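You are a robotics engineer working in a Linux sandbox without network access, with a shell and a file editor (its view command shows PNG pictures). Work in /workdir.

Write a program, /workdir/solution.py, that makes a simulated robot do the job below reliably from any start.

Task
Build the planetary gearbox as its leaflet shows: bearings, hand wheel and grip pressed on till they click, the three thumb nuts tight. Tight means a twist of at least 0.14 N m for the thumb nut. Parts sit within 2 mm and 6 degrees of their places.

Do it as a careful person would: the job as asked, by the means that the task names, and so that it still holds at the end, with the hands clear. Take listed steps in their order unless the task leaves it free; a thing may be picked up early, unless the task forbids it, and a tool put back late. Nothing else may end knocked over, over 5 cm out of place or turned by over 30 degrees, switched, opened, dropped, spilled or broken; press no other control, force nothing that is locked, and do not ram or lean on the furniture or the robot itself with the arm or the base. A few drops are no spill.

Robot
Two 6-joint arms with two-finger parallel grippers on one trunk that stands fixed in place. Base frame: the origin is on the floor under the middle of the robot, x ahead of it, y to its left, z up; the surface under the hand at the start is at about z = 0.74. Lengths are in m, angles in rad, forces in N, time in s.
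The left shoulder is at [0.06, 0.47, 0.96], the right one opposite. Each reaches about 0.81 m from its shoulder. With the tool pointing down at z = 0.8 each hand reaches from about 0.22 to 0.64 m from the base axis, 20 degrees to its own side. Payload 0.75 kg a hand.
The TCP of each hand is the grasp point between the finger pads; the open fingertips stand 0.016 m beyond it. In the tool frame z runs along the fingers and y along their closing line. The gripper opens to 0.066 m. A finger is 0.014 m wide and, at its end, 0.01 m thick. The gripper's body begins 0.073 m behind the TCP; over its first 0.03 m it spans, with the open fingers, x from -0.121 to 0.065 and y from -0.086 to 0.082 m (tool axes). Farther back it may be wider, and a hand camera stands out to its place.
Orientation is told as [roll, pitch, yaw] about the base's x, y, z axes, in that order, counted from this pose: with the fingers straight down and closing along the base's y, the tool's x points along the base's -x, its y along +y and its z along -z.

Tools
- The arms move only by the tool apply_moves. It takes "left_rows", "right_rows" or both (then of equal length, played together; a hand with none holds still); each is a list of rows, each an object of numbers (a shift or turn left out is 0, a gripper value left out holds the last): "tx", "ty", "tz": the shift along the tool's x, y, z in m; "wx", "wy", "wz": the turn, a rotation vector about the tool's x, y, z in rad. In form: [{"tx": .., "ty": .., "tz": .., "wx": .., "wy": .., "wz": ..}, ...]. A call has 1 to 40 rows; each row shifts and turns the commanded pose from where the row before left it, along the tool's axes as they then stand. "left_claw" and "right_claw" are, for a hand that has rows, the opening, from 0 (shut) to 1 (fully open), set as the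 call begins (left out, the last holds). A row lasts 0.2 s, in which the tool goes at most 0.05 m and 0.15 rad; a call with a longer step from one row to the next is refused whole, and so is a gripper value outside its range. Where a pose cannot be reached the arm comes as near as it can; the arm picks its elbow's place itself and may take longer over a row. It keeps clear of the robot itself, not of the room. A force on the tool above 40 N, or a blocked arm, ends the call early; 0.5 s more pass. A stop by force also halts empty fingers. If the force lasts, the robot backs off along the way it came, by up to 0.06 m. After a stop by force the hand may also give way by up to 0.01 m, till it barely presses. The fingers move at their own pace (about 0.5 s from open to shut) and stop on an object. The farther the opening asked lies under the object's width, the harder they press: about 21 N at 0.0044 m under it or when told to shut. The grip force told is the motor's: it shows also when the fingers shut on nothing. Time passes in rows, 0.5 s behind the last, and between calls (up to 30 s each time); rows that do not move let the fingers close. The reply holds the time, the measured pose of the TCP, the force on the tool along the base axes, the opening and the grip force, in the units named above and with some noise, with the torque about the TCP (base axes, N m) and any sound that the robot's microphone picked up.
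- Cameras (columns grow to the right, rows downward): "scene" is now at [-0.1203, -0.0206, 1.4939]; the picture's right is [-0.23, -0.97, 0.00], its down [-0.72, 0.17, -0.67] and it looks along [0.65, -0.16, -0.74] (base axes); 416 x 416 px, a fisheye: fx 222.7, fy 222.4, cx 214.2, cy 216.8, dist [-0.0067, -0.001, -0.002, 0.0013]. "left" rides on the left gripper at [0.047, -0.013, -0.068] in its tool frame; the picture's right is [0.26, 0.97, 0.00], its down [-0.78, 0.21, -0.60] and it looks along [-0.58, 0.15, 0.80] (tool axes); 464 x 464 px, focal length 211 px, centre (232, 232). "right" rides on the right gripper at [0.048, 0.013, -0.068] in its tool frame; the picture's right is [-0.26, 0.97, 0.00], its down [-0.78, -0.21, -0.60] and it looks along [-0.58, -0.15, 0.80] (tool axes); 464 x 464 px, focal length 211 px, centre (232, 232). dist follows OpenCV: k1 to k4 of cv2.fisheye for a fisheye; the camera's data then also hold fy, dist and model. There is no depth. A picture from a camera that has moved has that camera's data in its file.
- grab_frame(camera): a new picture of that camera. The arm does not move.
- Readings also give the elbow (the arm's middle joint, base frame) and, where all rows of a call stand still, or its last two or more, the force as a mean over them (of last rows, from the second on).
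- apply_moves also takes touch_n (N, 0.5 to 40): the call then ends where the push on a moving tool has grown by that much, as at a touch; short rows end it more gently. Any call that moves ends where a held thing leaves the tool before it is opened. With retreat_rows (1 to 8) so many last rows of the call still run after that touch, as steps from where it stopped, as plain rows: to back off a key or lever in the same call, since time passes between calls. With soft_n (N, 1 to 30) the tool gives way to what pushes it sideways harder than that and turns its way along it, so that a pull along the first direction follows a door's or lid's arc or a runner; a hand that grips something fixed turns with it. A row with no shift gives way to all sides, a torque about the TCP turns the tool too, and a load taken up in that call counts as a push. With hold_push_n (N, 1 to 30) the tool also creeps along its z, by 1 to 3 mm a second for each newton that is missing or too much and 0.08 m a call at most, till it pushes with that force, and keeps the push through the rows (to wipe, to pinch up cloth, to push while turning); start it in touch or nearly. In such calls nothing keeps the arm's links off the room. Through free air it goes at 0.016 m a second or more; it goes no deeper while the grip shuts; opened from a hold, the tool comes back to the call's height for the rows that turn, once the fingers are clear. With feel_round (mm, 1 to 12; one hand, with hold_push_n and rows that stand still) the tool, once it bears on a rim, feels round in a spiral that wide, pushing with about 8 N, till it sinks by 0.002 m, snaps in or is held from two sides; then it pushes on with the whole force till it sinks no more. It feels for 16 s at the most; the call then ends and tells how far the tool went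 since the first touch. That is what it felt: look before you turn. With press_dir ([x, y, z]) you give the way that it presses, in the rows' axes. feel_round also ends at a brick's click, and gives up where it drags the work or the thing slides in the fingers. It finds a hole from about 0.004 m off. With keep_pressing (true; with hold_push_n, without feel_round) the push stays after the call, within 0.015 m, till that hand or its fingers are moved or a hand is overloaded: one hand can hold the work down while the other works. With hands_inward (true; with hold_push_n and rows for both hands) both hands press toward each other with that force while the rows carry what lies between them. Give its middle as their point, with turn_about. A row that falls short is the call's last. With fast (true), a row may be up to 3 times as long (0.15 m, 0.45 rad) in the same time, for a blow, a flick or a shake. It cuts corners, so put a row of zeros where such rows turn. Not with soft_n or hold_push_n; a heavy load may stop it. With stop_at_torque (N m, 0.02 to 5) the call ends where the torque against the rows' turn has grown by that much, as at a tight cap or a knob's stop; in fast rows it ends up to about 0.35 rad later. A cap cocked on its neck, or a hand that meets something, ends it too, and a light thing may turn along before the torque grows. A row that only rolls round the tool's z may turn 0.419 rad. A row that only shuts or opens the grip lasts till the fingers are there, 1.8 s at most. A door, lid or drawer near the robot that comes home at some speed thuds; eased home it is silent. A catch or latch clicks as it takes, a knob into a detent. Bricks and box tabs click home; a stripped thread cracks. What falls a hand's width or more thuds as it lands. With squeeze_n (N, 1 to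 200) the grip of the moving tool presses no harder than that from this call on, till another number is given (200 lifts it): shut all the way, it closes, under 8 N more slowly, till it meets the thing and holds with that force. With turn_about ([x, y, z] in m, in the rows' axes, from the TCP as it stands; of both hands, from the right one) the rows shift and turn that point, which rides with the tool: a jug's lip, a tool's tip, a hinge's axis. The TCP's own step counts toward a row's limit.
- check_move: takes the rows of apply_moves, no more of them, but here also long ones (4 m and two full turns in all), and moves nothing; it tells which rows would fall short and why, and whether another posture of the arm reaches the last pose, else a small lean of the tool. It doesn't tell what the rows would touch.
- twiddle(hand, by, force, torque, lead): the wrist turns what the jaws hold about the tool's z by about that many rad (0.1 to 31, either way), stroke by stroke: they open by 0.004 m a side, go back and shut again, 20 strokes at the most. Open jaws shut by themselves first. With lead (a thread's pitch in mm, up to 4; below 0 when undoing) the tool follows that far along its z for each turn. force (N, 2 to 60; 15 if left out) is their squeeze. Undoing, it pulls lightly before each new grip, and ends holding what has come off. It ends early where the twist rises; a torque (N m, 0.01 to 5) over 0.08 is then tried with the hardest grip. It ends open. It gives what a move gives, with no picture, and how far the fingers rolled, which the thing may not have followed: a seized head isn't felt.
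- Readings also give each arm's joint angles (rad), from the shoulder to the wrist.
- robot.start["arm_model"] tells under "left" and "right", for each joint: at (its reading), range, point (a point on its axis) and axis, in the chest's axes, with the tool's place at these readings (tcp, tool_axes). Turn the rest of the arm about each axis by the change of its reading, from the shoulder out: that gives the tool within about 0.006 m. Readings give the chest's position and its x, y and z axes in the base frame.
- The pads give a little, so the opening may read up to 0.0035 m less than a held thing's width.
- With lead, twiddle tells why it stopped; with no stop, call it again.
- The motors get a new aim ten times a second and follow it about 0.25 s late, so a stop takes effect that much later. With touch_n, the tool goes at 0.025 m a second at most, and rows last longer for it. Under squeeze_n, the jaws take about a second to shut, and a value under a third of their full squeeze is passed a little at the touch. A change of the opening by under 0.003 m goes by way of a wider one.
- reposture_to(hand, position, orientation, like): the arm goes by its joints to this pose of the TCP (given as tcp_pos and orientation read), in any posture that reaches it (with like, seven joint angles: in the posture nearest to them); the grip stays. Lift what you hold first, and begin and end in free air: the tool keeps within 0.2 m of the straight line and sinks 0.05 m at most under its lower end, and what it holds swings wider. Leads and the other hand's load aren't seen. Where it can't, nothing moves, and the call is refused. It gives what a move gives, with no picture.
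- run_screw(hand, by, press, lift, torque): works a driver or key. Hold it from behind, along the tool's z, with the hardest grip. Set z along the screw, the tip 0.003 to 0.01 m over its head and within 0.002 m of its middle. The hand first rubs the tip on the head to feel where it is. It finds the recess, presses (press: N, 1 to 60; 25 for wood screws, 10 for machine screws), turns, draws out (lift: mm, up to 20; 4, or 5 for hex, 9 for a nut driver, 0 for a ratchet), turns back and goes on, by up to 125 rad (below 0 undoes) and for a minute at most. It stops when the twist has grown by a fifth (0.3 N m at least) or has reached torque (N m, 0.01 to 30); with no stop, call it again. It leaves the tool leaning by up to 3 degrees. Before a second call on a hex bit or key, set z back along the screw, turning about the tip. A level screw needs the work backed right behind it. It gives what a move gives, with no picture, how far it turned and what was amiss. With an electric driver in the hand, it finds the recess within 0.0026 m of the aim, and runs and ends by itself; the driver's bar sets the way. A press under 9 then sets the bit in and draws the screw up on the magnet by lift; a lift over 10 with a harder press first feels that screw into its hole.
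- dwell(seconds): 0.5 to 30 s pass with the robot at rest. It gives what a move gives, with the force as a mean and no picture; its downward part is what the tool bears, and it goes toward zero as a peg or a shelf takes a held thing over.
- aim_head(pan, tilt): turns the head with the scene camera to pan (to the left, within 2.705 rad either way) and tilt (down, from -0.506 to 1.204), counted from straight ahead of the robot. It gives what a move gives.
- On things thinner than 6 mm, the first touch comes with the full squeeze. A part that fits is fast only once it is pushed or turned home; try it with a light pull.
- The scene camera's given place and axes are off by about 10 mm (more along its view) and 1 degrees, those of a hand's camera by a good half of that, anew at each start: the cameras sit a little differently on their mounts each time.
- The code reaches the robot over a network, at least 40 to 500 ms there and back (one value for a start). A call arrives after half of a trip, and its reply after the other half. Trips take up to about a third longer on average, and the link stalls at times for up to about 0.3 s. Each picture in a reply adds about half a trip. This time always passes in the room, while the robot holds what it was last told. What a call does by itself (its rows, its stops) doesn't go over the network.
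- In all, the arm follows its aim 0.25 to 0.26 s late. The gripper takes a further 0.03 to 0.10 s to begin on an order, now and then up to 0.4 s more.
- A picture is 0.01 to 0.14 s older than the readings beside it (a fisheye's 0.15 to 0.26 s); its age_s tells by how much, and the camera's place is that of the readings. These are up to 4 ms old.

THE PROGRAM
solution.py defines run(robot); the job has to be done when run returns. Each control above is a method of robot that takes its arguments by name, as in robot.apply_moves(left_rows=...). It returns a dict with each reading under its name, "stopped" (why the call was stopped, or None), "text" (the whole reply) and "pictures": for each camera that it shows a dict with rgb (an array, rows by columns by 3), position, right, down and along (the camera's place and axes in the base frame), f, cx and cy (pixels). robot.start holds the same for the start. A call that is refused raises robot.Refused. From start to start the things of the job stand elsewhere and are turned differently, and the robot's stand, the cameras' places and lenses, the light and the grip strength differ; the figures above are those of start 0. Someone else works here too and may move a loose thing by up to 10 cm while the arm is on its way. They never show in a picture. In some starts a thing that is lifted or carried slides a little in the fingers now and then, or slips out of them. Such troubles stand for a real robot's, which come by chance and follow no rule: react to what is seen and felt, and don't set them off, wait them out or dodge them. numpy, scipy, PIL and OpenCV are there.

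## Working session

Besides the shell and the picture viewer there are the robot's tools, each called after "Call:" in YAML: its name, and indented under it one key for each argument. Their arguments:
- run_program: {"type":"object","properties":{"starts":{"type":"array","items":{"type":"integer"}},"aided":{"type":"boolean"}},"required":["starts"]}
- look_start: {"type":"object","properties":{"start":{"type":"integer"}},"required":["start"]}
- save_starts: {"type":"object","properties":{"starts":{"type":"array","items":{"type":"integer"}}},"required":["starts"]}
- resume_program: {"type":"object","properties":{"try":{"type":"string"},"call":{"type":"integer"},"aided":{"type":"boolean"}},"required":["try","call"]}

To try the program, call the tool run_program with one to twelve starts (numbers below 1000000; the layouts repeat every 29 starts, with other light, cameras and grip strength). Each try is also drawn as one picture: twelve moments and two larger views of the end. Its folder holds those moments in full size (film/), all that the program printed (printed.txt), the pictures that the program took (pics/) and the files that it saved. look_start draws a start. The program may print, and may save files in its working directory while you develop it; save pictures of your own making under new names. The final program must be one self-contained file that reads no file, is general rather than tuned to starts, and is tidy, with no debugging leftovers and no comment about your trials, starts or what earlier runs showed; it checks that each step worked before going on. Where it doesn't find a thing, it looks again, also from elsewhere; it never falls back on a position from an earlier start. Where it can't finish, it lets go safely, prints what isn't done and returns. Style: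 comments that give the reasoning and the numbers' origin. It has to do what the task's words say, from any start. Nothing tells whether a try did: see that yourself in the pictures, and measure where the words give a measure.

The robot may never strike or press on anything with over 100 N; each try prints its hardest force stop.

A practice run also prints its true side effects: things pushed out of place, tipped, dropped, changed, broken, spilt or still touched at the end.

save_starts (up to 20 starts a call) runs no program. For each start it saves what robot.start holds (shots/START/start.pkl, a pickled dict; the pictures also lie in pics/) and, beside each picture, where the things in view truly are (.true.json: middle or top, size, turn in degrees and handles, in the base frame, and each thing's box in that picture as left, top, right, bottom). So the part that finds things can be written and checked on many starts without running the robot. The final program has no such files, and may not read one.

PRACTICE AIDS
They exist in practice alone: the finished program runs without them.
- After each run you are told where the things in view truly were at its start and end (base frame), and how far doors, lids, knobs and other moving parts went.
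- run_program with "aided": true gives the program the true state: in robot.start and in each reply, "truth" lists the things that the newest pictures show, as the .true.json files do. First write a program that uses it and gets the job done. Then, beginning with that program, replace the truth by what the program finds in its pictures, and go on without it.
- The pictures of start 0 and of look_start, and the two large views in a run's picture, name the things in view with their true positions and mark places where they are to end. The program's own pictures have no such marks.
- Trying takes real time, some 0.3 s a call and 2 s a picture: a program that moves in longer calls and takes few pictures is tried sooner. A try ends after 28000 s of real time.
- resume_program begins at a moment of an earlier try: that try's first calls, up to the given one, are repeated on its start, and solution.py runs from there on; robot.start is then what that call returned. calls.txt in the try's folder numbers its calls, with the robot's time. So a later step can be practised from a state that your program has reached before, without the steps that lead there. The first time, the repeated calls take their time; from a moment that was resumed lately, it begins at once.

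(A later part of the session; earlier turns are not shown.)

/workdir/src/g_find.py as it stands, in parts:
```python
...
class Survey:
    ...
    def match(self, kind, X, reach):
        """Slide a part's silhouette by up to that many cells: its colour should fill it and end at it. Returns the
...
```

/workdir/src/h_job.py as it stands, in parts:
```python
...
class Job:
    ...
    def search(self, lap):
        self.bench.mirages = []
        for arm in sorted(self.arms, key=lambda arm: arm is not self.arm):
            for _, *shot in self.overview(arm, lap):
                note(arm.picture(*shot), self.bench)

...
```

```bash
cd /workdir && for s in 14; do echo "#### $s"; grep -v "see_held\|see_loose\|locate\|line_up\|see_base" runs/021_start$s/out.txt | cut -c1-175 | tail -n +33; done; echo '### 17'; grep -v "see_held\|see_loose\|locate\|line_up\|see_base" runs/021_start17/out.txt | cut -c1-175
```

```text
#### 14
 263  506.5   stroke 3 z65.1 q5 -2.84 w23.0 Tz 0.11 Fz 1.0 T(415,191 r38 f56 y113 t0) [(434, 158, -89.0)]
 268  525.2   stroke 4 z64.4 q5 -2.83 w23.5 Tz 0.08 Fz 0.7 T(414,191 r38 f55 y145 t0) [(433, 158, -89.0)]
 272  546.3   ! row 38 (left hand): the torque grew by the amount asked []
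 273  546.3   stroke 5 z63.7 q5 -2.77 w23.2 Tz -0.06 Fz -0.1 T(414,191 r37 f54 y179 t0) [(433, 159, -89.0)]
 277  554.2   ! row 2 (left hand): the torque grew by the amount asked []
 278  554.2   stroke 6 z63.8 q5 2.78 w23.3 Tz -0.21 Fz 1.5 T(414,191 r37 f54 y-173 t0) [(433, 159, -89.0)]
 284  560.0   steps [(-0.007, 0.09), (0.025, 0.12), (0.026, 0.18), (0.03, 0.2), (0.028, 0.27), (0.023, 0.29)]
 285  560.0   stepped z63.9 q5 2.66 w23.0 Tz 0.29 Fz -0.2 T(414,191 r37 f54 y-176 t0) [(433, 159, -89.0)]
 290  565.0   done z114.7 q5 2.65 w38.8 Tz 0.0 Fz -4.1 T(414,191 r37 f54 y-176 t0) [(433, 159, -89.0)]
 290  565.0  build =========== thumb nut  cpu 43 rss 194 wall 1152
 294  573.1   plan > left lean0.00 z12.4 
 317  610.4   set z78.0 q5 0.03 w23.0 Tz 0.05 Fz 12.5 T(415,126 r38 f61 y-27 t0) [(433, 159, -89.0)]
 319  612.9   started z76.4 q5 -0.63 w23.0 Tz 0.16 Fz 13.5 T(415,126 r38 f61 y-73 t0) [(433, 159, -89.0)]
 325  620.7   sight > [ 0.5 -0.3  8. ] t0.9 y1 sh0.92 T(415,126 r38 f61 y-73 t0) 
 325  620.7   VARIANT full
 334  634.8   down lean 0.00 z73.5 q5 0.14 w33.0 Tz 0.07 Fz 5.5 T(415,126 r38 f61 y-73 t0) [(433, 159, -89.0)]
 338  643.0   stroke 0 z69.2 q5 -2.84 w23.1 Tz 0.1 Fz 8.0 T(413,126 r37 f59 y-40 t0) [(432, 158, -90.0)]
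 343  654.3   stroke 1 z67.1 q5 -2.84 w23.2 Tz 0.12 Fz 5.6 T(411,126 r37 f58 y-8 t0) [(430, 158, -92.0)]
 348  665.6   stroke 2 z65.9 q5 -2.85 w23.6 Tz 0.05 Fz -0.2 T(411,126 r38 f57 y28 t0) [(431, 158, -92.0)]
 353  676.8   stroke 3 z65.8 q5 -2.83 w23.1 Tz 0.07 Fz 0.6 T(411,126 r38 f56 y70 t0) [(431, 158, -92.0)]
 358  688.0   stroke 4 z64.4 q5 -2.83 w22.9 Tz 0.04 Fz 3.2 T(410,126 r37 f55 y104 t0) [(430, 157, -92.0)]
 363  699.7   stroke 5 z64.5 q5 -2.84 w22.9 Tz 0.11 Fz 2.5 T(410,125 r38 f54 y135 t0) [(430, 157, -93.0)]
 367  713.2   ! row 19 (left hand): the held thing left the tool []
 368  713.2   stroke 6 z66.2 q5 -2.83 w0.2 Tz -0.07 Fz -0.6 T(457,151 r38 f54 y42 t0) [(420, 159, -103.0)]
 373  724.6   stroke 7 z66.8 q5 -2.84 w0.1 Tz -0.04 Fz 0.1 T(422,146 r37 f53 y-95 t0) [(420, 109, 116.0)]
 378  740.4   stroke 8 z66.5 q5 -2.84 w0.0 Tz 0.02 Fz -1.5 T(447,130 r37 f54 y77 t0) [(411, 121, 164.0)]
 383  745.4   done z121.2 q5 -2.84 w38.8 Tz 0.0 Fz -1.8 T(-) [(411, 121, 164.0)]
 386  755.6  end cpu 46 wall 1553
### 17
  69  100.2  take_bearings > base [445.9  38.9] 56, 29 loose: sun :78,38,27 plan:88,87,78 ball:96,95,92,81,68,64,64 ring:88 spac:88,85,84,80,59,59,58 carr:98 thum:95,94,89 han
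  69  100.2  build =========== thumb nut  cpu 25 rss 194 wall 191
  73  128.1   plan > left lean0.00 z20.9 
  93  158.9   set z78.4 q5 -0.07 w22.9 Tz 0.06 Fz 15.4 T(469,69 r38 f61 y-27 t0) [(447, 38, 85.0)]
  95  163.4   started z77.8 q5 -2.03 w22.7 Tz 0.08 Fz 8.9 T(469,69 r38 f60 y-139 t0) [(447, 38, 85.0)]
 101  173.1   sight > [0.5 0.2 8.4] t1.3 y56 sh0.87 T(469,69 r38 f60 y-139 t0) 
 101  173.1   VARIANT stop
 109  184.9   down lean 0.00 z71.2 q5 -0.01 w33.2 Tz 0.03 Fz 3.7 T(469,69 r38 f60 y-139 t0) [(447, 38, 85.0)]
 113  193.5   stroke 0 z64.8 q5 -2.83 w23.1 Tz 0.07 Fz 4.3 T(469,69 r38 f59 y-101 t0) [(447, 38, 85.0)]
 118  205.2   stroke 1 z64.5 q5 -2.83 w23.0 Tz 0.07 Fz 0.9 T(468,69 r37 f58 y-67 t0) [(447, 38, 85.0)]
 123  216.9   stroke 2 z61.4 q5 -2.83 w23.2 Tz 0.01 Fz 0.8 T(468,71 r37 f57 y-36 t0) [(447, 40, 87.0)]
 128  227.5   stroke 3 z59.6 q5 -2.84 w23.2 Tz 0.03 Fz -0.2 T(467,72 r37 f56 y-5 t0) [(447, 41, 87.0)]
 133  238.4   stroke 4 z59.9 q5 -2.83 w23.1 Tz 0.06 Fz 2.6 T(467,72 r37 f55 y25 t0) [(447, 41, 87.0)]
 137  249.7   ! row 15 (left hand): the torque grew by the amount asked []
 138  249.7   stroke 5 z61.0 q5 -2.82 w22.9 Tz -0.07 Fz 3.1 T(467,72 r37 f53 y63 t0) [(447, 41, 87.0)]
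 142  258.1   ! row 3 (left hand): the torque grew by the amount asked []
 143  258.1   stroke 6 z60.0 q5 2.43 w22.8 Tz -0.12 Fz -0.3 T(467,72 r37 f54 y80 t0) [(447, 41, 87.0)]
 149  264.5   steps [(-0.001, 0.1), (0.033, 0.18), (0.022, 0.17), (0.036, 0.19), (0.021, 0.23), (0.037, 0.21)]
 150  264.5   stepped z60.1 q5 2.28 w23.1 Tz 0.21 Fz 0.2 T(467,72 r37 f54 y76 t0) [(447, 41, 87.0)]
 155  270.0   done z113.9 q5 2.28 w39.2 Tz 0.04 Fz -4.3 T(467,72 r37 f54 y76 t0) [(447, 41, 87.0)]
 155  270.0  build =========== thumb nut  cpu 27 rss 194 wall 510
 159  277.8   plan > left lean0.00 z20.4 
 180  310.8   set z78.5 q5 -0.05 w23.5 Tz 0.12 Fz 11.7 T(410,43 r37 f61 y96 t0) [(447, 41, 87.0)]
 182  315.4   started z77.9 q5 -1.97 w23.5 Tz 0.09 Fz 9.8 T(410,43 r37 f60 y-16 t0) [(447, 41, 87.0)]
 188  325.0   sight > [-0.3  0.2  7.8] t2.1 y58 sh0.88 T(410,43 r37 f60 y-16 t0) 
 188  325.0   VARIANT push
 197  339.8   down lean 0.00 z71.8 q5 0.10 w32.9 Tz 0.04 Fz 5.2 T(410,43 r37 f60 y-16 t0) [(447, 41, 87.0)]
 201  349.8   stroke 0 z67.4 q5 -2.84 w23.0 Tz 0.1 Fz 14.1 T(410,43 r37 f59 y17 t0) [(447, 41, 87.0)]
 206  363.0   stroke 1 z56.1 q5 -2.83 w23.5 Tz 0.08 Fz 11.6 T(410,42 r37 f58 y47 t0) [(447, 41, 87.0)]
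 211  376.2   stroke 2 z47.7 q5 -2.84 w23.1 Tz 0.08 Fz 11.6 T(410,42 r37 f57 y78 t0) [(447, 41, 87.0)]
 216  389.5   stroke 3 z36.9 q5 -2.83 w22.9 Tz 0.14 Fz 10.7 T(409,42 r38 f56 y108 t0) [(447, 40, 88.0)]
 220  402.7   ! row 23 (left hand): the torque grew by the amount asked []
 221  402.7   stroke 4 z28.9 q5 -2.36 w23.4 Tz -0.05 Fz -0.5 T(409,41 r38 f55 y165 t0) [(447, 40, 88.0)]
 226  408.2   done z86.0 q5 -2.35 w39.1 Tz 0.0 Fz -1.8 T(409,41 r38 f55 y165 t0) [(447, 40, 88.0)]
 226  408.2  build =========== thumb nut  cpu 30 rss 194 wall 810
 230  418.0   plan > left lean0.50 z20.8 
 243  441.0   set_down 
 255  459.2   plan > left lean0.10 z20.5 
 275  495.6   set z78.8 q5 2.68 w23.0 Tz 0.05 Fz 15.5 T(464,7 r37 f61 y128 t0) [(447, 40, 88.0)]
 277  498.4   started z78.6 q5 1.88 w23.0 Tz 0.06 Fz 10.7 T(464,7 r37 f61 y83 t0) [(447, 40, 88.0)]
 283  509.4   sight > [ 0.5 -0.6  7.4] t1.0 y58 sh0.89 T(464,6 r37 f61 y100 t0) 
 283  509.4   VARIANT light
 293  525.3   down lean 0.15 z71.3 q5 -0.30 w33.1 Tz 0.04 Fz 4.5 T(464,6 r37 f61 y100 t0) [(447, 39, 87.0)]
 296  532.1   ! row 7 (left hand): the held thing left the tool []
 297  532.1   stroke 0 z65.4 q5 0.96 w11.3 Tz 0.06 Fz 0.6 T(461,3 r38 f61 y133 t0) [(445, 38, 85.0)]
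 303  538.3   steps [(0.017, 0.06), (0.029, 0.05), (0.034, 0.03), (0.028, 0.01), (0.029, 0.06), (0.032, 0.05)]
 304  538.3   stepped z67.5 q5 0.79 w0.0 Tz 0.05 Fz -1.2 T(461,3 r38 f61 y133 t0) [(445, 38, 85.0)]
 309  548.8   stroke 1 z65.2 q5 -2.84 w0.0 Tz -0.01 Fz -1.5 T(461,3 r38 f61 y54 t0) [(445, 37, 85.0)]
 314  561.2   stroke 2 z64.9 q5 -2.84 w0.0 Tz 0.04 Fz 1.7 T(461,2 r38 f60 y178 t0) [(446, 37, 85.0)]
 319  573.8   stroke 3 z65.2 q5 -2.84 w0.0 Tz 0.03 Fz 0.0 T(461,1 r37 f59 y-36 t0) [(446, 35, 84.0)]
 324  586.3   stroke 4 z64.2 q5 -2.84 w0.3 Tz -0.03 Fz 0.0 T(461,1 r37 f58 y128 t0) [(446, 35, 84.0)]
 329  598.7   stroke 5 z68.7 q5 -2.84 w0.0 Tz -0.01 Fz 0.8 T(461,0 r38 f58 y-67 t0) [(446, 35, 84.0)]
 334  611.0   stroke 6 z65.9 q5 -2.83 w0.1 Tz 0.0 Fz -0.4 T(461,0 r38 f57 y96 t0) [(446, 35, 84.0)]
 339  623.5   stroke 7 z64.4 q5 -2.84 w0.1 Tz -0.02 Fz -2.1 T(460,0 r37 f56 y-92 t0) [(445, 34, 85.0)]
 344  636.0   stroke 8 z62.5 q5 -2.84 w0.0 Tz 0.03 Fz -1.0 T(460,-1 r37 f56 y85 t0) [(445, 33, 85.0)]
 349  641.6   done z117.9 q5 -2.85 w38.8 Tz 0.02 Fz -3.5 T(-) [(445, 33, 84.0)]
 352  651.8  end cpu 39 wall 1228
```

```bash
cd /workdir && for s in 3 10; do echo "#### $s"; cat runs/021_start$s/out.txt | cut -c1-200 | head -60; done
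```

```text
#### 3
  69   84.5  take_bearings > base [380.    1.8] -0, 28 loose: sun :29 plan:86,85,83 ball:91,90,89,85,61,61,60 ring:95 spac:84,83,82,55,53,51,48 carr:89 thum:99,96,96 hand:95 grip:89,72,61,60 cpu24.8
  69   84.5  build =========== sun gear  cpu 26 rss 194 wall 188
  73  113.1   locate > [657.2  39.9 761.6] t106 sh0.55 sc0.30 T(-) 
  73  113.1   search 
 141  197.0   locate > [677.9 172.5 740.6] t0 sh0.20 sc0.29 T(-) 
 145  201.8   locate > [654.5  38.1 762.2] t106 sh0.79 sc0.28 T(-) 
 145  201.8   search 
 217  292.6   locate > [662.9 110.8 764.6] t106 sh0.44 sc0.32 T(-) 
 224  303.5   locate > [ 652.8 -360.7  740. ] t0 sh0.00 sc0.26 T(-) 
Stopped: no sun gear was found. Not fitted: sun gear, planet gear, planet gear, planet gear, ball bearing, ball bearing, ball bearing, ring gear, spacer, spacer, spacer, carrier, ball bearing, thumb n
 227  309.1  end cpu 57 wall 454
#### 10
  69   99.6  take_bearings > base [387.9  -3.1] -1, 29 loose: sun :30,25 plan:90,89,81 ball:95,94,93,92,40,39,30 ring:89 spac:86,83,80,62,61,57,52 carr:95 thum:97,97,95 hand:93 grip:68,62,59,59 cpu22.
  69   99.6  build =========== sun gear  cpu 24 rss 194 wall 189
  73  126.7   locate > [670.  130.  762.2] t106 sh0.50 sc0.30 T(-) 
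  77  132.0   locate > [661.4  35.1 761.1] t106 sh0.68 sc0.26 T(-) 
  77  132.0   search 
 119  189.7    ! row 4 (right hand): the force on the tool passed its limit at 40 N (the readings are from  []
the right arm was stopped: stopped in row 4 (right hand): the force on the tool passed its limit at 40 N (the readings are from after the stop); the commanded pose is now the measured one
 119  189.7   recover 
 129  205.2   locate > [667.9 131.5 762.6] t106 sh0.54 sc0.30 T(-) 
 136  217.7   search 
 148  233.0    ! row 4 (right hand): the force on the tool passed its limit at 40 N (the readings are from  []
the right arm was stopped: stopped in row 4 (right hand): the force on the tool passed its limit at 40 N (the readings are from after the stop); the commanded pose is now the measured one
 148  233.0   recover 
 151  236.7   search 
 215  327.7   locate > [ 652.8 -224.   740. ] t0 sh0.16 sc0.40 T(-) 
 226  350.0   locate > [658.  112.1 762.4] t106 sh0.76 sc0.34 T(-) 
 233  362.2   search 
 294  450.2   locate > [666.4  37.7 763.9] t106 sh0.59 sc0.27 T(-) 
Stopped: no sun gear was found. Not fitted: sun gear, planet gear, planet gear, planet gear, ball bearing, ball bearing, ball bearing, ring gear, spacer, spacer, spacer, carrier, ball bearing, thumb n
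 297  458.5  end cpu 70 wall 601
```

```bash
cd /workdir && cat runs/021_start4/out.txt | cut -c1-170 | tail -n +2 | awk 'NR<=200'
```

```text
  69   89.6  build =========== sun gear  cpu 23 rss 194 wall 169
  73  114.9   locate > [443.1 207.8 749.3] t0 sh0.85 sc0.77 T(440,205 f0 y-70 t0) 
  73  114.9   plan > left lean0.00 z63.3 
  77  119.7   see_loose > [442.6 208.  750.7] t0 sh0.81 
  80  125.2   see_loose > [442.3 208.2 750.3] t0 sh0.54 
  82  128.0   see_loose > [442.2 208.5 750.9] t1 sh0.57 
  86  132.3   see_held > [ 2.3 -0.1 60.8] t1.3 f39.2 sh0.88 w6.7 T(439,208 f37 y-71 t1) 
  90  136.6   see_held > [ 2.2 -0.1 60.8] t0.1 f49.1 sh0.91 T(435,53 r2 f47 y-85 t1) 
  93  142.1   see_held > [ 2.1 -0.1 60.9] t0.5 f25.4 sh0.94 T(434,56 r1 f24 y-85 t1) 
  93  142.1   line_up > [-0.7  0.6 13. ] lean0.01 q2 0.91 
  95  143.7   see_held > [ 1.2  0.  61.2] t3.6 f14.3 sh0.94 T(435,56 r1 f13 y-85 t1) 
  95  143.7   passes > True gate8 [ 0.4 -0.6  3.1] 
 102  151.4   sight > [0.2 0.7 0.9] t0.5 y1 sh0.95 T(435,55 r0 f12 y-85 t0) 
 102  151.4  build =========== planet gear  cpu 24 rss 194 wall 243
 109  161.2   locate > [ 335.4 -250.3  748.1] t20 sh0.83 sc0.91 T(326,-252 f-1 y161 t23) 
 109  161.2   plan > right lean0.20 z19.0 
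 113  171.9   see_loose > [ 335.4 -249.5  747.6] t22 sh0.78 
 116  177.4   see_loose > [ 335.5 -249.6  747.2] t24 sh0.82 
 120  181.8   see_held > [ 8.8  0.2 17.3] t23.4 f36.4 sh0.85 w40.3 T(326,-252 f37 y161 t23) 
 120  181.8   set_down 
 124  190.3    see_held > [ 8.7  0.2 17.5] t2.5 f26.0 sh0.82 T(356,152 f24 y38 t3) 
 135  207.7   locate > [360.7 156.  750.5] t0 sh0.86 sc0.89 T(358,154 f0 y38 t0) 
 135  207.7   plan > left lean0.10 z20.9 
 139  212.7   see_loose > [360.3 156.7 751.5] t0 sh0.83 
 142  218.2   see_loose > [360.5 156.4 750.3] t0 sh0.78 
 146  222.4   see_held > [ 2.4  0.4 18.3] t2.3 f39.3 sh0.80 w40.3 T(356,156 f39 y38 t0) 
 150  227.5   see_held > [ 2.2  0.5 18.7] t0.6 f91.0 sh0.83 T(470,55 r35 f92 y49 t2) 
 155  238.4   see_held > [ 2.1  0.5 18.8] t0.3 f67.5 sh0.85 T(471,56 r36 f68 y49 t2) 
 155  238.4   line_up > [-0.3  0.  55. ] lean0.06 q2 0.75 
 157  246.7   ! row 3 (left hand): it sank and bears again, or is held from two sides ['the left tool went since the first touch: [0.0013, -0.0005, -0.0053]']
 158  246.7   see_held > [ 4.8  0.3 16.8] t16.7 f20.5 sh0.71 T(473,55 r38 f21 y52 t18) 
 158  246.7   passes > False gate49 [0.6 0.6 8.5] 
 161  249.6   see_held > [ 4.7  0.3 16.8] t16.6 f82.3 sh0.86 T(474,56 r40 f83 y51 t17) 
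 166  260.9   see_held > [ 4.7  0.3 17. ] t1.0 f67.1 sh0.80 T(470,56 r36 f67 y46 t1) 
 170  269.1   see_held > [ 4.7  0.3 17. ] t0.7 f69.2 sh0.83 T(469,58 r35 f68 y46 t1) 
 170  269.1   line_up > [-0.8  0.  55.9] lean0.37 q2 1.29 
 172  271.1   see_held > [ 4.8  0.3 17. ] t0.7 f56.3 sh0.83 T(470,58 r36 f56 y46 t1) 
 172  271.1   passes > True gate49 [ 0.5 -0.3 43.7] 
 175  278.6   see_held > [ 4.6  0.4 17.2] t0.2 f12.5 sh0.65 T(473,56 r39 f13 y48 t1) 
 175  278.6   passes > True gate14 [ 3.2 -1.8 -0.3] 
 176  278.6   see_held > [ 4.5  0.4 17.3] t0.3 f12.5 sh0.65 T(473,56 r39 f13 y48 t1) 
 176  278.6   passes > True gate8 [ 3.3 -1.8 -0.3] 
 182  285.1   sight > [-0.1  0.2  2.9] t0.6 y2 sh0.88 T(472,56 r38 f12 y48 t0) 
 182  285.1  build =========== planet gear  cpu 30 rss 194 wall 469
 189  295.3   locate > [ 414.9 -303.7  746. ] t14 sh0.90 sc0.88 T(408,-307 f-3 y167 t16) 
 189  295.3   plan > right lean0.30 z14.4 cpu11.5
 193  315.2   see_loose > [ 415.  -303.   746.1] t15 sh0.96 
 196  320.7   see_loose > [ 415.  -303.   745.1] t14 sh0.89 
 200  325.2   see_held > [ 2.7 -0.6 18.6] t13.1 f33.2 sh0.94 w40.4 T(410,-306 f35 y167 t16) 
 200  325.2   set_down 
 204  332.3    see_held > [ 2.9 -0.6 18.5] t1.8 f29.0 sh0.95 T(370,-56 f28 y-104 t2) 
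 214  349.1   locate > [376.8 -53.7 750.3] t0 sh0.89 sc0.88 T(370,-56 f0 y-104 t0) 
 214  349.1   plan > left lean0.15 z21.0 
 218  357.4   see_loose > [376.8 -53.6 749.4] t0 sh0.91 
 221  362.9   see_loose > [376.7 -53.4 747.9] t0 sh0.88 
 225  367.4   see_held > [ 3.3  0.3 17.9] t0.7 f37.2 sh0.84 w40.3 T(371,-53 f38 y-104 t1) 
 229  373.2   see_held > [ 3.   0.4 18.3] t0.4 f95.7 sh0.78 T(416,87 r36 f95 y-82 t1) 
 232  378.9   see_held > [ 2.8  0.4 18.5] t0.2 f68.3 sh0.83 T(415,89 r38 f68 y-82 t1) 
 232  378.9   line_up > [-0.1  0.7 56.6] lean0.13 q2 1.36 
 234  380.9   see_held > [ 2.9  0.4 18.3] t0.4 f55.0 sh0.78 T(416,89 r38 f55 y-82 t2) 
 234  380.9   passes > True gate49 [ 0.6  1.2 42.9] 
 237  388.6   see_held > [ 3.3  0.4 17.5] t2.8 f13.0 sh0.63 T(415,87 r36 f13 y-82 t2) 
 237  388.6   passes > True gate14 [ 0.  -1.1  0.5] 
 238  388.6   see_held > [ 3.2  0.4 17.6] t3.0 f13.0 sh0.61 T(415,87 r36 f13 y-82 t2) 
 238  388.6   see_base > [-0.   0.3 -0.4] 0.6 sh0.53 
 238  388.6   passes > True gate8 [ 0.5 -1.3  0.8] 
 244  395.5   sight > [-1.2 -0.   2. ] t0.8 y2 sh0.89 T(415,87 r36 f12 y-82 t0) 
 244  395.5  build =========== planet gear  cpu 49 rss 194 wall 672
 251  407.1   locate > [ 644.9 -224.6  748. ] t0 sh0.90 sc0.84 T(638,-227 f0 y124 t0) 
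 251  407.1   plan > right lean0.40 z19.9 
 255  412.6   see_loose > [ 644.8 -224.6  748. ] t1 sh0.91 
 258  418.2   see_loose > [ 645.6 -224.2  748. ] t1 sh0.88 
 262  422.7   see_held > [ 2.9 -0.4 18. ] t0.3 f38.3 sh0.88 w40.6 T(640,-228 f40 y124 t1) 
 266  428.5   see_held > [ 2.9 -0.4 18.1] t0.1 f93.9 sh0.84 T(413,27 r36 f93 y166 t1) 
 269  434.0   see_held > [ 2.9 -0.4 18. ] t0.4 f69.5 sh0.83 T(416,23 r38 f69 y166 t0) 
 269  434.0   line_up > [ 0.1  0.3 56.9] lean0.39 q2 1.16 
 271  436.0   see_held > [ 2.7 -0.5 18.3] t0.5 f55.1 sh0.84 T(416,22 r38 f55 y166 t0) 
 271  436.0   passes > True gate49 [ 0.7 -0.2 42.5] 
 273  439.3   see_held > [ 2.8 -0.4 18.2] t0.8 f21.3 sh0.77 T(416,22 r38 f21 y166 t0) 
 273  439.3   passes > True gate14 [ 1.6 -0.6  8.7] 
 275  440.8   see_held > [ 2.7 -0.4 18.3] t1.0 f14.6 sh0.74 T(416,22 r38 f14 y166 t0) 
 275  440.8   passes > True gate8 [ 1.6 -0.4  2.2] 
 282  448.4   sight > [ 0.2 -1.3  0.4] t1.5 y2 sh0.77 T(416,23 r38 f12 y166 t0) 
 282  448.4  build =========== ball bearing  cpu 52 rss 194 wall 782
 286  453.4   locate > [466.2 -67.9 755.3] t0 sh1.00 sc0.92 T(460,-70 f7 y-90 t0) 
 286  453.4   plan > right lean0.50 z26.5 cpu5.4
 290  464.6   see_loose > [466.4 -67.7 754.7] t0 sh1.00 
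 293  470.1   see_loose > [466.7 -67.2 754.4] t0 sh1.00 
 297  474.8   see_held > [ 4.4 -0.1 15.9] t1.6 f46.5 sh1.00 w20.5 T(460,-69 f47 y-91 t1) 
 301  479.4   see_held > [ 4.3 -0.1 16.1] t0.3 f92.0 sh1.00 T(468,57 r34 f91 y-91 t2) 
 304  484.9   see_held > [ 4.3 -0.1 16.2] t0.4 f69.2 sh1.00 T(471,56 r37 f68 y-91 t1) 
 304  484.9   line_up > [-0.2 -0.4 48.6] lean0.47 q2 0.75 
 306  486.9   see_held > [ 4.4 -0.1 16.1] t0.3 f55.9 sh1.00 T(472,57 r38 f56 y-91 t1) 
 306  486.9   passes > True gate41 [ 0.3 -0.2 35.5] 
 313  495.2   sight > [ 0.  -0.   1.3] t0.7 y2 sh1.00 T(472,57 r38 f22 y-89 t0) 
 326  521.0   !  ['heard: snap']
 329  524.2   tamp > 10 N felt -0.4 
 333  528.2   sight > [ 0.1 -0.1 -0.1] t0.7 y2 sh1.00 T(472,57 r38 f21 y-89 t0) 
 333  528.2  build =========== ball bearing  cpu 60 rss 194 wall 924
 340  539.6   locate > [ 466.8 -123.9  756.4] t0 sh1.00 sc0.95 T(460,-126 f7 y-90 t0) 
 340  539.6   plan > right lean0.50 z27.0 cpu4.8
 344  550.5   see_loose > [ 467.  -123.6  754.6] t0 sh1.00 
 347  555.9   see_loose > [ 467.  -123.2  754.6] t0 sh1.00 
 351  560.4   see_held > [ 5.1 -0.1 16.4] t1.1 f45.7 sh1.00 w20.9 T(461,-126 f47 y-90 t0) 
 355  565.3   see_held > [ 5.  -0.1 16.7] t0.6 f93.6 sh1.00 T(408,92 r44 f92 y-80 t1) 
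 359  573.5   see_held > [ 5.  -0.1 16.6] t1.1 f71.3 sh1.00 T(415,88 r37 f70 y-80 t1) 
 359  573.5   line_up > [-0.2 -0.3 50.2] lean0.49 q2 0.89 
 361  575.6   see_held > [ 5.  -0.1 16.7] t1.4 f56.7 sh1.00 T(415,88 r37 f56 y-80 t1) 
 361  575.6   passes > True gate41 [ 0.3  0.3 35.5] 
 368  583.7   sight > [-0.  -0.   1.7] t0.2 y2 sh1.00 T(415,89 r38 f22 y-78 t0) 
 379  603.2   !  ['heard: snap']
 382  606.4   tamp > 10 N felt 3.1 
 386  610.3   sight > [ 0.1  0.3 -0.4] t0.5 y2 sh1.00 T(415,89 r38 f21 y-78 t0) 
 386  610.3  build =========== ball bearing  cpu 68 rss 194 wall 1060
 393  620.8   locate > [ 466.8 -180.4  755.3] t0 sh1.00 sc0.95 T(460,-182 f7 y-90 t0) 
 393  620.8   plan > right lean0.20 z25.6 
 397  627.8   see_loose > [ 467.  -179.7  754.8] t0 sh1.00 
 399  630.6   see_loose > [ 466.9 -180.   754.4] t0 sh1.00 
 404  636.1   see_held > [ 4.2  0.  16.2] t1.6 f46.9 sh1.00 w20.7 T(461,-181 f48 y-90 t0) 
 408  641.0   see_held > [ 4.2  0.  16.1] t0.6 f93.3 sh1.00 T(412,27 r36 f92 y-66 t1) 
 412  649.2   see_held > [ 4.2  0.  16.1] t0.3 f69.7 sh1.00 T(418,24 r36 f68 y-66 t1) 
 412  649.2   line_up > [ 0.4 -0.6 49. ] lean0.19 q2 0.77 
 414  665.2   ! row 3 (right hand): it sank and bears again, or is held from two sides ['the right tool went since the first touch: [-0.0012, 0.0001, -0.0055]']
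 415  665.2   see_held > [ 4.2  0.  16.1] t2.8 f55.7 sh0.26 T(417,25 r36 f58 y-72 t36) 
 415  665.2   passes > True gate41 [ 1.3  1.8 35.1] 
 422  673.1   sight > [ 0.3 -0.3 -0.6] t0.6 y1 sh0.04 T(417,25 r36 f58 y-77 t32) 
 426  677.8   sight > [ 0.3 -0.1 45. ] t0.9 y1 sh0.27 T(417,25 r36 f58 y-77 t32) 
 430  684.5   sight > [ 0.  -0.1 37.7] t1.5 y2 sh0.28 T(417,25 r36 f58 y-77 t32) 
 443  706.2   tamp > 10 N felt -1.3 
 447  710.0   sight > [ 0.3 -0.3 -1.1] t0.7 y2 sh0.06 T(462,27 r40 f12 y133 t180) 
 451  714.7   sight > [-0.  -0.1 -5.6] t0.3 y1 sh0.21 T(462,27 r40 f12 y133 t180) 
 455  721.4   sight > [ 0.1  0.7 42.8] t2.6 y1 sh0.26 T(-) 
 468  743.3   tamp > 16 N felt -0.4 
 472  747.0   sight > [ 0.  -0.2 -4.2] t0.3 y1 sh0.06 T(462,27 r40 f12 y133 t180) 
 476  751.8   sight > [ 0.1 -0.1 -3.8] t0.3 y1 sh0.15 T(462,27 r40 f12 y133 t180) 
 480  758.4   sight > [ 0.1  0.2 43.3] t1.8 y2 sh0.19 T(-) 
 492  777.4   tamp > 22 N felt -1.2 
 496  780.5   sight > [ 0.2 -0.3 -4.7] t0.5 y1 sh0.14 T(462,27 r40 f12 y133 t180) 
 500  785.2   sight > [-0.1 -0.1 -3.5] t0.2 y1 sh0.08 T(462,27 r40 f12 y133 t180) 
 504  792.0   sight > [-0.2 -0.3 -4.8] t0.4 y2 sh0.15 T(462,27 r40 f12 y133 t180) 
 504  792.0  build =========== ring gear  cpu 74 rss 194 wall 1403
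 511  803.6   locate > [571.9 310.5 749. ] t0 sh1.00 sc0.82 T(570,306 f0 y10 t0) 
 511  803.6   plan > left lean0.00 z21.2 
 515  808.9   see_loose > [571.9 310.1 750.1] t0 sh1.00 
 518  814.4   see_loose > [571.9 310.2 749.8] t0 sh1.00 
 522  818.8   see_held > [  3.6 -61.2  16.8] t3.1 f39.7 sh0.94 w12.9 T(570,306 f37 y10 t1) 
 526  824.3   see_held > [  3.5 -61.2  17. ] t0.3 f57.2 sh0.91 T(434,54 r3 f55 y-18 t3) 
 528  827.3   see_held > [  3.4 -61.2  17.2] t0.6 f34.8 sh0.95 T(434,58 r1 f33 y-18 t2) 
 528  827.3   line_up > [-0.8  0.6 22.3] lean0.04 q2 1.12 
 531  833.5   see_held > [  2. -61.  18.] t1.2 f11.7 sh0.92 T(435,59 r2 f12 y-17 t0) 
 531  833.5   passes > True gate14 [ 1.7  1.4 -1.3] 
 532  833.5   see_held > [  2.4 -61.2  16.4] t2.1 f13.3 sh0.88 T(435,59 r2 f12 y-17 t0) 
 532  833.5   passes > True gate8 [1.2 1.5 0.2] 
 538  840.7   sight > [ 1.1  1.3 -0.2] t0.2 y2 sh0.99 T(435,59 r2 f12 y-17 t0) 
Stopped: time limit. Not fitted: spacer, spacer, spacer, carrier, ball bearing, thumb nut, thumb nut, thumb nut, spacer, hand wheel, grip
 541  846.9  end cpu 76 wall 1531
```

```bash
cd /workdir && cat > lg.py <<'EOF'
"""compact view of a run's log: lg.py RUN_startN [from-to]"""
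import sys,re
a,b=(map(int,sys.argv[2].split('-')) if len(sys.argv)>2 else (0,1e9))
full=len(sys.argv)>3
for l in open(f'runs/{sys.argv[1]}/out.txt'):
    l=l.rstrip(); m=re.match(r'\s*(\d+)\s+([\d.]+)\s+(.*)',l)
    if not m: print(l[:150]); continue
    n=int(m[1]); t=m[3]
    if not a<=n<=b: continue
    sh=re.search(r'sh([\d.]+)',t); sh=float(sh[1]) if sh else 1
    tt=re.search(r' t(\d+)\)',t); tt=int(tt[1]) if tt else 0
    if not full:
        if t.startswith(('see_loose','see_base','locate')) and sh>.5: continue
        if t.startswith('see_held') and sh>.55 and tt<6 : continue
        if t.startswith('take_b'): t=t[:150]
    t=t.replace('=========== ','= ').replace('the force on the tool passed its limit','FORCE').replace("it sank and bears again, or is held from two sides ['the ",'sank ').replace(' tool went since the first touch','').replace(' > ',' ')
    t=re.sub(r'  cpu.*','  t%d'%float(m[2]),t); t=re.sub(r' +',' ',t)
    print(n,t[:150])
EOF
for s in 5 6; do echo "### $s"; python3 lg.py 021_start$s; done
```

```text
### 5
69 take_bearings base [333.5 7.7] 56, 28 loose: sun :57 plan:88,87,86 ball:95,93,93,92,61,61,61 ring:92 spac:87,84,84,50,44,40,38 carr:94 thum:96,89,
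69 build = sun gear t104
73 plan left lean0.00 z65.0
91 line_up [ 0.2 0.6 15.2] lean0.01 q2 1.13
93 passes True gate8 [ 0.6 -0.3 2.3]
100 sight [0. 0.3 1.1] t0.3 y56 sh0.90 T(338,7 r0 f12 y178 t0)
100 build = planet gear t173
104 plan left lean0.05 z22.0
125 line_up [-0.1 -0.6 56.7] lean0.02 q2 1.18
127 passes True gate49 [-0.5 0.4 43.8]
129 passes True gate14 [-0.3 1.1 7.2]
131 passes True gate8 [-0.4 1.4 1.4]
138 sight [-0.4 1.4 1.4] t1.6 y56 sh0.89 T(359,39 r38 f12 y30 t0)
138 build = planet gear t233
145 plan right lean0.05 z18.8
164 line_up [ 0.4 -0.4 55.2] lean0.01 q2 1.15
166 passes True gate49 [ 1.5 -0.6 43.7]
168 passes True gate14 [ 1.4 -0.8 8. ]
170 passes True gate8 [ 1.1 -1.2 2.2]
177 sight [ 0.1 -1.4 0.6] t2.9 y56 sh0.79 T(302,9 r36 f12 y14 t0)
177 build = planet gear t296
181 plan right lean0.30 z16.0
192 see_held [ 2.7 -0.1 19.1] t18.4 f35.6 sh0.89 w40.5 T(342,-352 f37 y11 t21)
199 line_up [-0.1 -0.4 57.4] lean0.02 q2 1.19
201 passes True gate49 [ 0.3 -0.1 43.5]
203 passes True gate14 [ 0.2 -0.4 7.1]
205 passes True gate8 [-0.2 -0.5 1.2]
212 sight [-0. -0.9 0.6] t2.1 y56 sh0.82 T(354,-28 r38 f12 y-161 t0)
212 build = ball bearing t360
216 plan right lean0.00 z24.0
238 line_up [-0.2 -0.8 48.5] lean0.01 q2 0.57
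240 ! row 3 (right hand): sank right: [0.0014, 0.0029, -0.0066]']
241 see_held [ 6. -0.1 14.3] t25.0 f55.8 sh0.98 T(360,39 r39 f58 y-77 t28)
241 passes False gate41 [ 0.3 0.9 36.1]
244 see_held [ 6.2 -0.1 14. ] t24.8 f89.3 sh1.00 T(362,39 r40 f90 y-77 t27)
252 line_up [-0.6 0.3 48.8] lean0.43 q2 1.36
254 passes True gate41 [ 0.7 1. 36.8]
261 sight [0.2 0.4 3.9] t2.8 y56 sh0.95 T(359,38 r37 f25 y-80 t4)
269 ! ['heard: snap']
272 tamp 10 N felt 0.3
276 sight [-0. 0.2 0.8] t0.4 y56 sh0.95 T(359,39 r38 f21 y-79 t0)
276 build = ball bearing t475
280 plan right lean0.00 z24.0
296 line_up [-0.4 -0.9 49.6] lean0.01 q2 1.10
298 passes True gate41 [-0. -0.6 34.4]
305 sight [0.2 0. 0.9] t0.4 y56 sh1.00 T(301,10 r37 f22 y-96 t0)
313 ! ['heard: snap']
317 tamp 10 N felt 0.4
321 sight [-0.2 -0.4 -0.7] t1.9 y56 sh1.00 T(301,10 r37 f21 y-98 t0)
321 build = ball bearing t546
325 plan right lean0.00 z24.1
343 line_up [-0.2 -0.3 48.6] lean0.03 q2 1.12
345 passes True gate41 [ 0. -0. 35.1]
352 sight [0. 0.2 0.8] t0.3 y57 sh1.00 T(355,-26 r37 f22 y-44 t0)
363 ! ["right hand out of reach, approached as far as the arm can: row 1 (row 1: the arm can't take that pose from this posture; short by 0.0 m and 0.07 r
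365 tamp 10 N felt 15.7
369 sight [0.2 0. 0.7] t0.4 y57 sh1.00 T(355,-26 r38 f22 y-44 t0)
380 ! ["right hand out of reach, approached as far as the arm can: row 1 (row 1: the arm can't take that pose from this posture; short by 0.0 m and 0.07 r
382 tamp 16 N felt 16.5
386 sight [ 0.1 -0.1 0.9] t0.4 y56 sh1.00 T(355,-26 r38 f22 y-44 t0)
395 ! row 3 (right hand): FORCE at 43 N (the readings are from []
396 ! ['heard: pop']
397 ! ["right hand out of reach, approached as far as the arm can: row 1 (row 1: the arm can't take that pose from this posture; short by 0.0 m and 0.07 r
399 tamp 22 N felt 16.8
403 sight [ 0.3 -0. 0.6] t0.6 y57 sh1.00 T(356,-26 r38 f22 y-45 t0)
403 build = ring gear t684
410 plan left lean0.00 z21.0
430 line_up [-0.5 -0.3 21.4] lean0.07 q2 0.96
432 passes True gate14 [ 0.2 -0.2 8.7]
434 passes True gate8 [ 0.3 -0.5 3. ]
441 sight [ 0.9 -0.9 -0.9] t0.3 y57 sh0.98 T(339,8 r0 f12 y77 t0)
441 build = spacer t747
448 plan right lean0.20 z19.0
465 line_up [-0.1 -0.6 40.5] lean0.17 q2 0.99
467 passes True gate34 [ 0.3 0.2 29.6]
474 sight [-0.2 0.1 -1.1] t0.9 y57 sh0.57 T(360,39 r37 f27 y70 t0)
Stopped: time limit. Not fitted: spacer, spacer, carrier, ball bearing, thumb nut, thumb nut, thumb nut, spacer, hand wheel, grip
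477 end cpu 46 wall 1525
### 6
69 take_bearings base [342.9 81.6] 16, 28 loose: sun :74 plan:92,90,87 ball:94,92,92,90,65,63,61 ring:90 spac:96,96,95,85,50,48,41 carr:98 thum:99,99,
69 build = sun gear t110
76 plan right lean0.30 z63.9
96 line_up [-0. -0.4 16. ] lean0.28 q2 0.90
98 passes True gate8 [0.1 0.1 1.6]
105 sight [-0. -0.1 1.4] t0.2 y16 sh0.84 T(340,83 r0 f12 y-17 t0)
105 build = planet gear t196
112 plan left lean0.20 z17.9
125 see_held [ 0.2 0.9 19.7] t19.8 f35.3 sh0.82 w41.3 T(271,-52 f38 y87 t18)
136 line_up [-0.5 -0.2 56.9] lean0.17 q2 1.26
138 passes True gate49 [-0.4 0.2 43.4]
141 passes True gate14 [-0.8 1.3 0.7]
142 passes True gate8 [-0.7 1.3 0.7]
148 sight [-1. 0.1 0.8] t1.1 y16 sh0.80 T(375,94 r37 f12 y81 t0)
148 build = planet gear t277
155 plan right lean0.10 z18.3
166 see_held [ 6.7 0.5 17.6] t18.7 f37.7 sh0.84 w41.4 T(274,-197 f39 y-34 t19)
166 set_down
170 see_held [ 6.7 0.5 17.6] t7.5 f33.7 sh0.90 T(315,-39 f33 y-165 t8)
180 plan left lean0.00 z17.7
201 line_up [-0.2 0.1 58.8] lean0.06 q2 1.58
203 passes True gate49 [-0.4 -1.4 41.7]
205 passes True gate14 [-0.6 0.1 7.8]
207 see_held [ 1.8 -0.2 16.9] t1.1 f14.9 sh0.52 T(312,109 r38 f15 y-158 t3)
207 passes True gate8 [-0.6 0.2 1.9]
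214 sight [-1. 1. 0.4] t2.1 y16 sh0.81 T(312,109 r38 f12 y-158 t0)
214 build = planet gear t401
221 plan right lean0.20 z16.4
231 see_held [ 4. -0.6 17.3] t16.6 f37.2 sh0.79 w40.8 T(348,-353 f38 y164 t19)
240 line_up [-0.5 -0.5 56.3] lean0.09 q2 0.84
242 passes True gate49 [ 0. -1. 43.3]
244 passes True gate14 [ 0.8 -0.4 8.2]
246 passes True gate8 [ 0.6 -0.7 1.2]
253 sight [ 0.6 -0.6 0.1] t1.6 y16 sh0.87 T(332,46 r38 f12 y-45 t0)
253 build = ball bearing t474
257 plan right lean0.30 z26.0 cpu3.4
267 set_down
281 plan left lean0.00 z21.0
305 line_up [-0.6 0.1 49.5] lean0.09 q2 1.27
307 passes True gate41 [ 0.2 0.3 35.8]
314 sight [ 0.2 -0.3 0.9] t0.8 y16 sh1.00 T(376,93 r37 f22 y-42 t0)
325 tamp 10 N felt 17.4
329 sight [ 0.1 -0.3 1.4] t0.5 y16 sh1.00 T(376,93 r37 f22 y-42 t0)
342 tamp 16 N felt 15.9
346 sight [ 0.2 -0.4 1.3] t0.9 y16 sh1.00 T(376,93 r37 f22 y-42 t0)
355 ! row 3 (left hand): FORCE at 48 N (the readings are from a []
359 tamp 22 N felt 19.2
363 sight [ 0.2 -0.1 1.5] t0.8 y16 sh1.00 T(377,93 r37 f22 y-40 t0)
363 build = ball bearing t670
370 plan right lean0.30 z26.3 cpu3.6
396 line_up [-0.3 -0.1 50.4] lean0.29 q2 0.67
398 passes True gate41 [-0. 1.4 34.6]
405 sight [-0. -0. 4.3] t1.9 y16 sh1.00 T(313,109 r37 f25 y-26 t4)
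413 ! ['heard: snap']
416 tamp 10 N felt -0.1
420 sight [ 0.1 0.2 -0. ] t0.2 y16 sh1.00 T(313,109 r38 f21 y-26 t0)
420 build = ball bearing t773
424 plan right lean0.00 z24.0
442 line_up [-0.2 0.1 51.1] lean0.03 q2 0.55
444 passes True gate41 [-0.2 -0.2 35.5]
451 sight [-0.2 -0.1 3.8] t1.6 y16 sh1.00 T(332,46 r38 f25 y-53 t4)
459 ! ['heard: snap']
462 tamp 10 N felt -0.2
466 sight [-0. 0.2 -0.5] t0.2 y16 sh1.00 T(332,46 r38 f21 y-51 t0)
Stopped: time limit. Not fitted: ring gear, spacer, spacer, spacer, carrier, ball bearing, thumb nut, thumb nut, thumb nut, spacer, hand wheel, grip
469 end cpu 62 wall 1526
```

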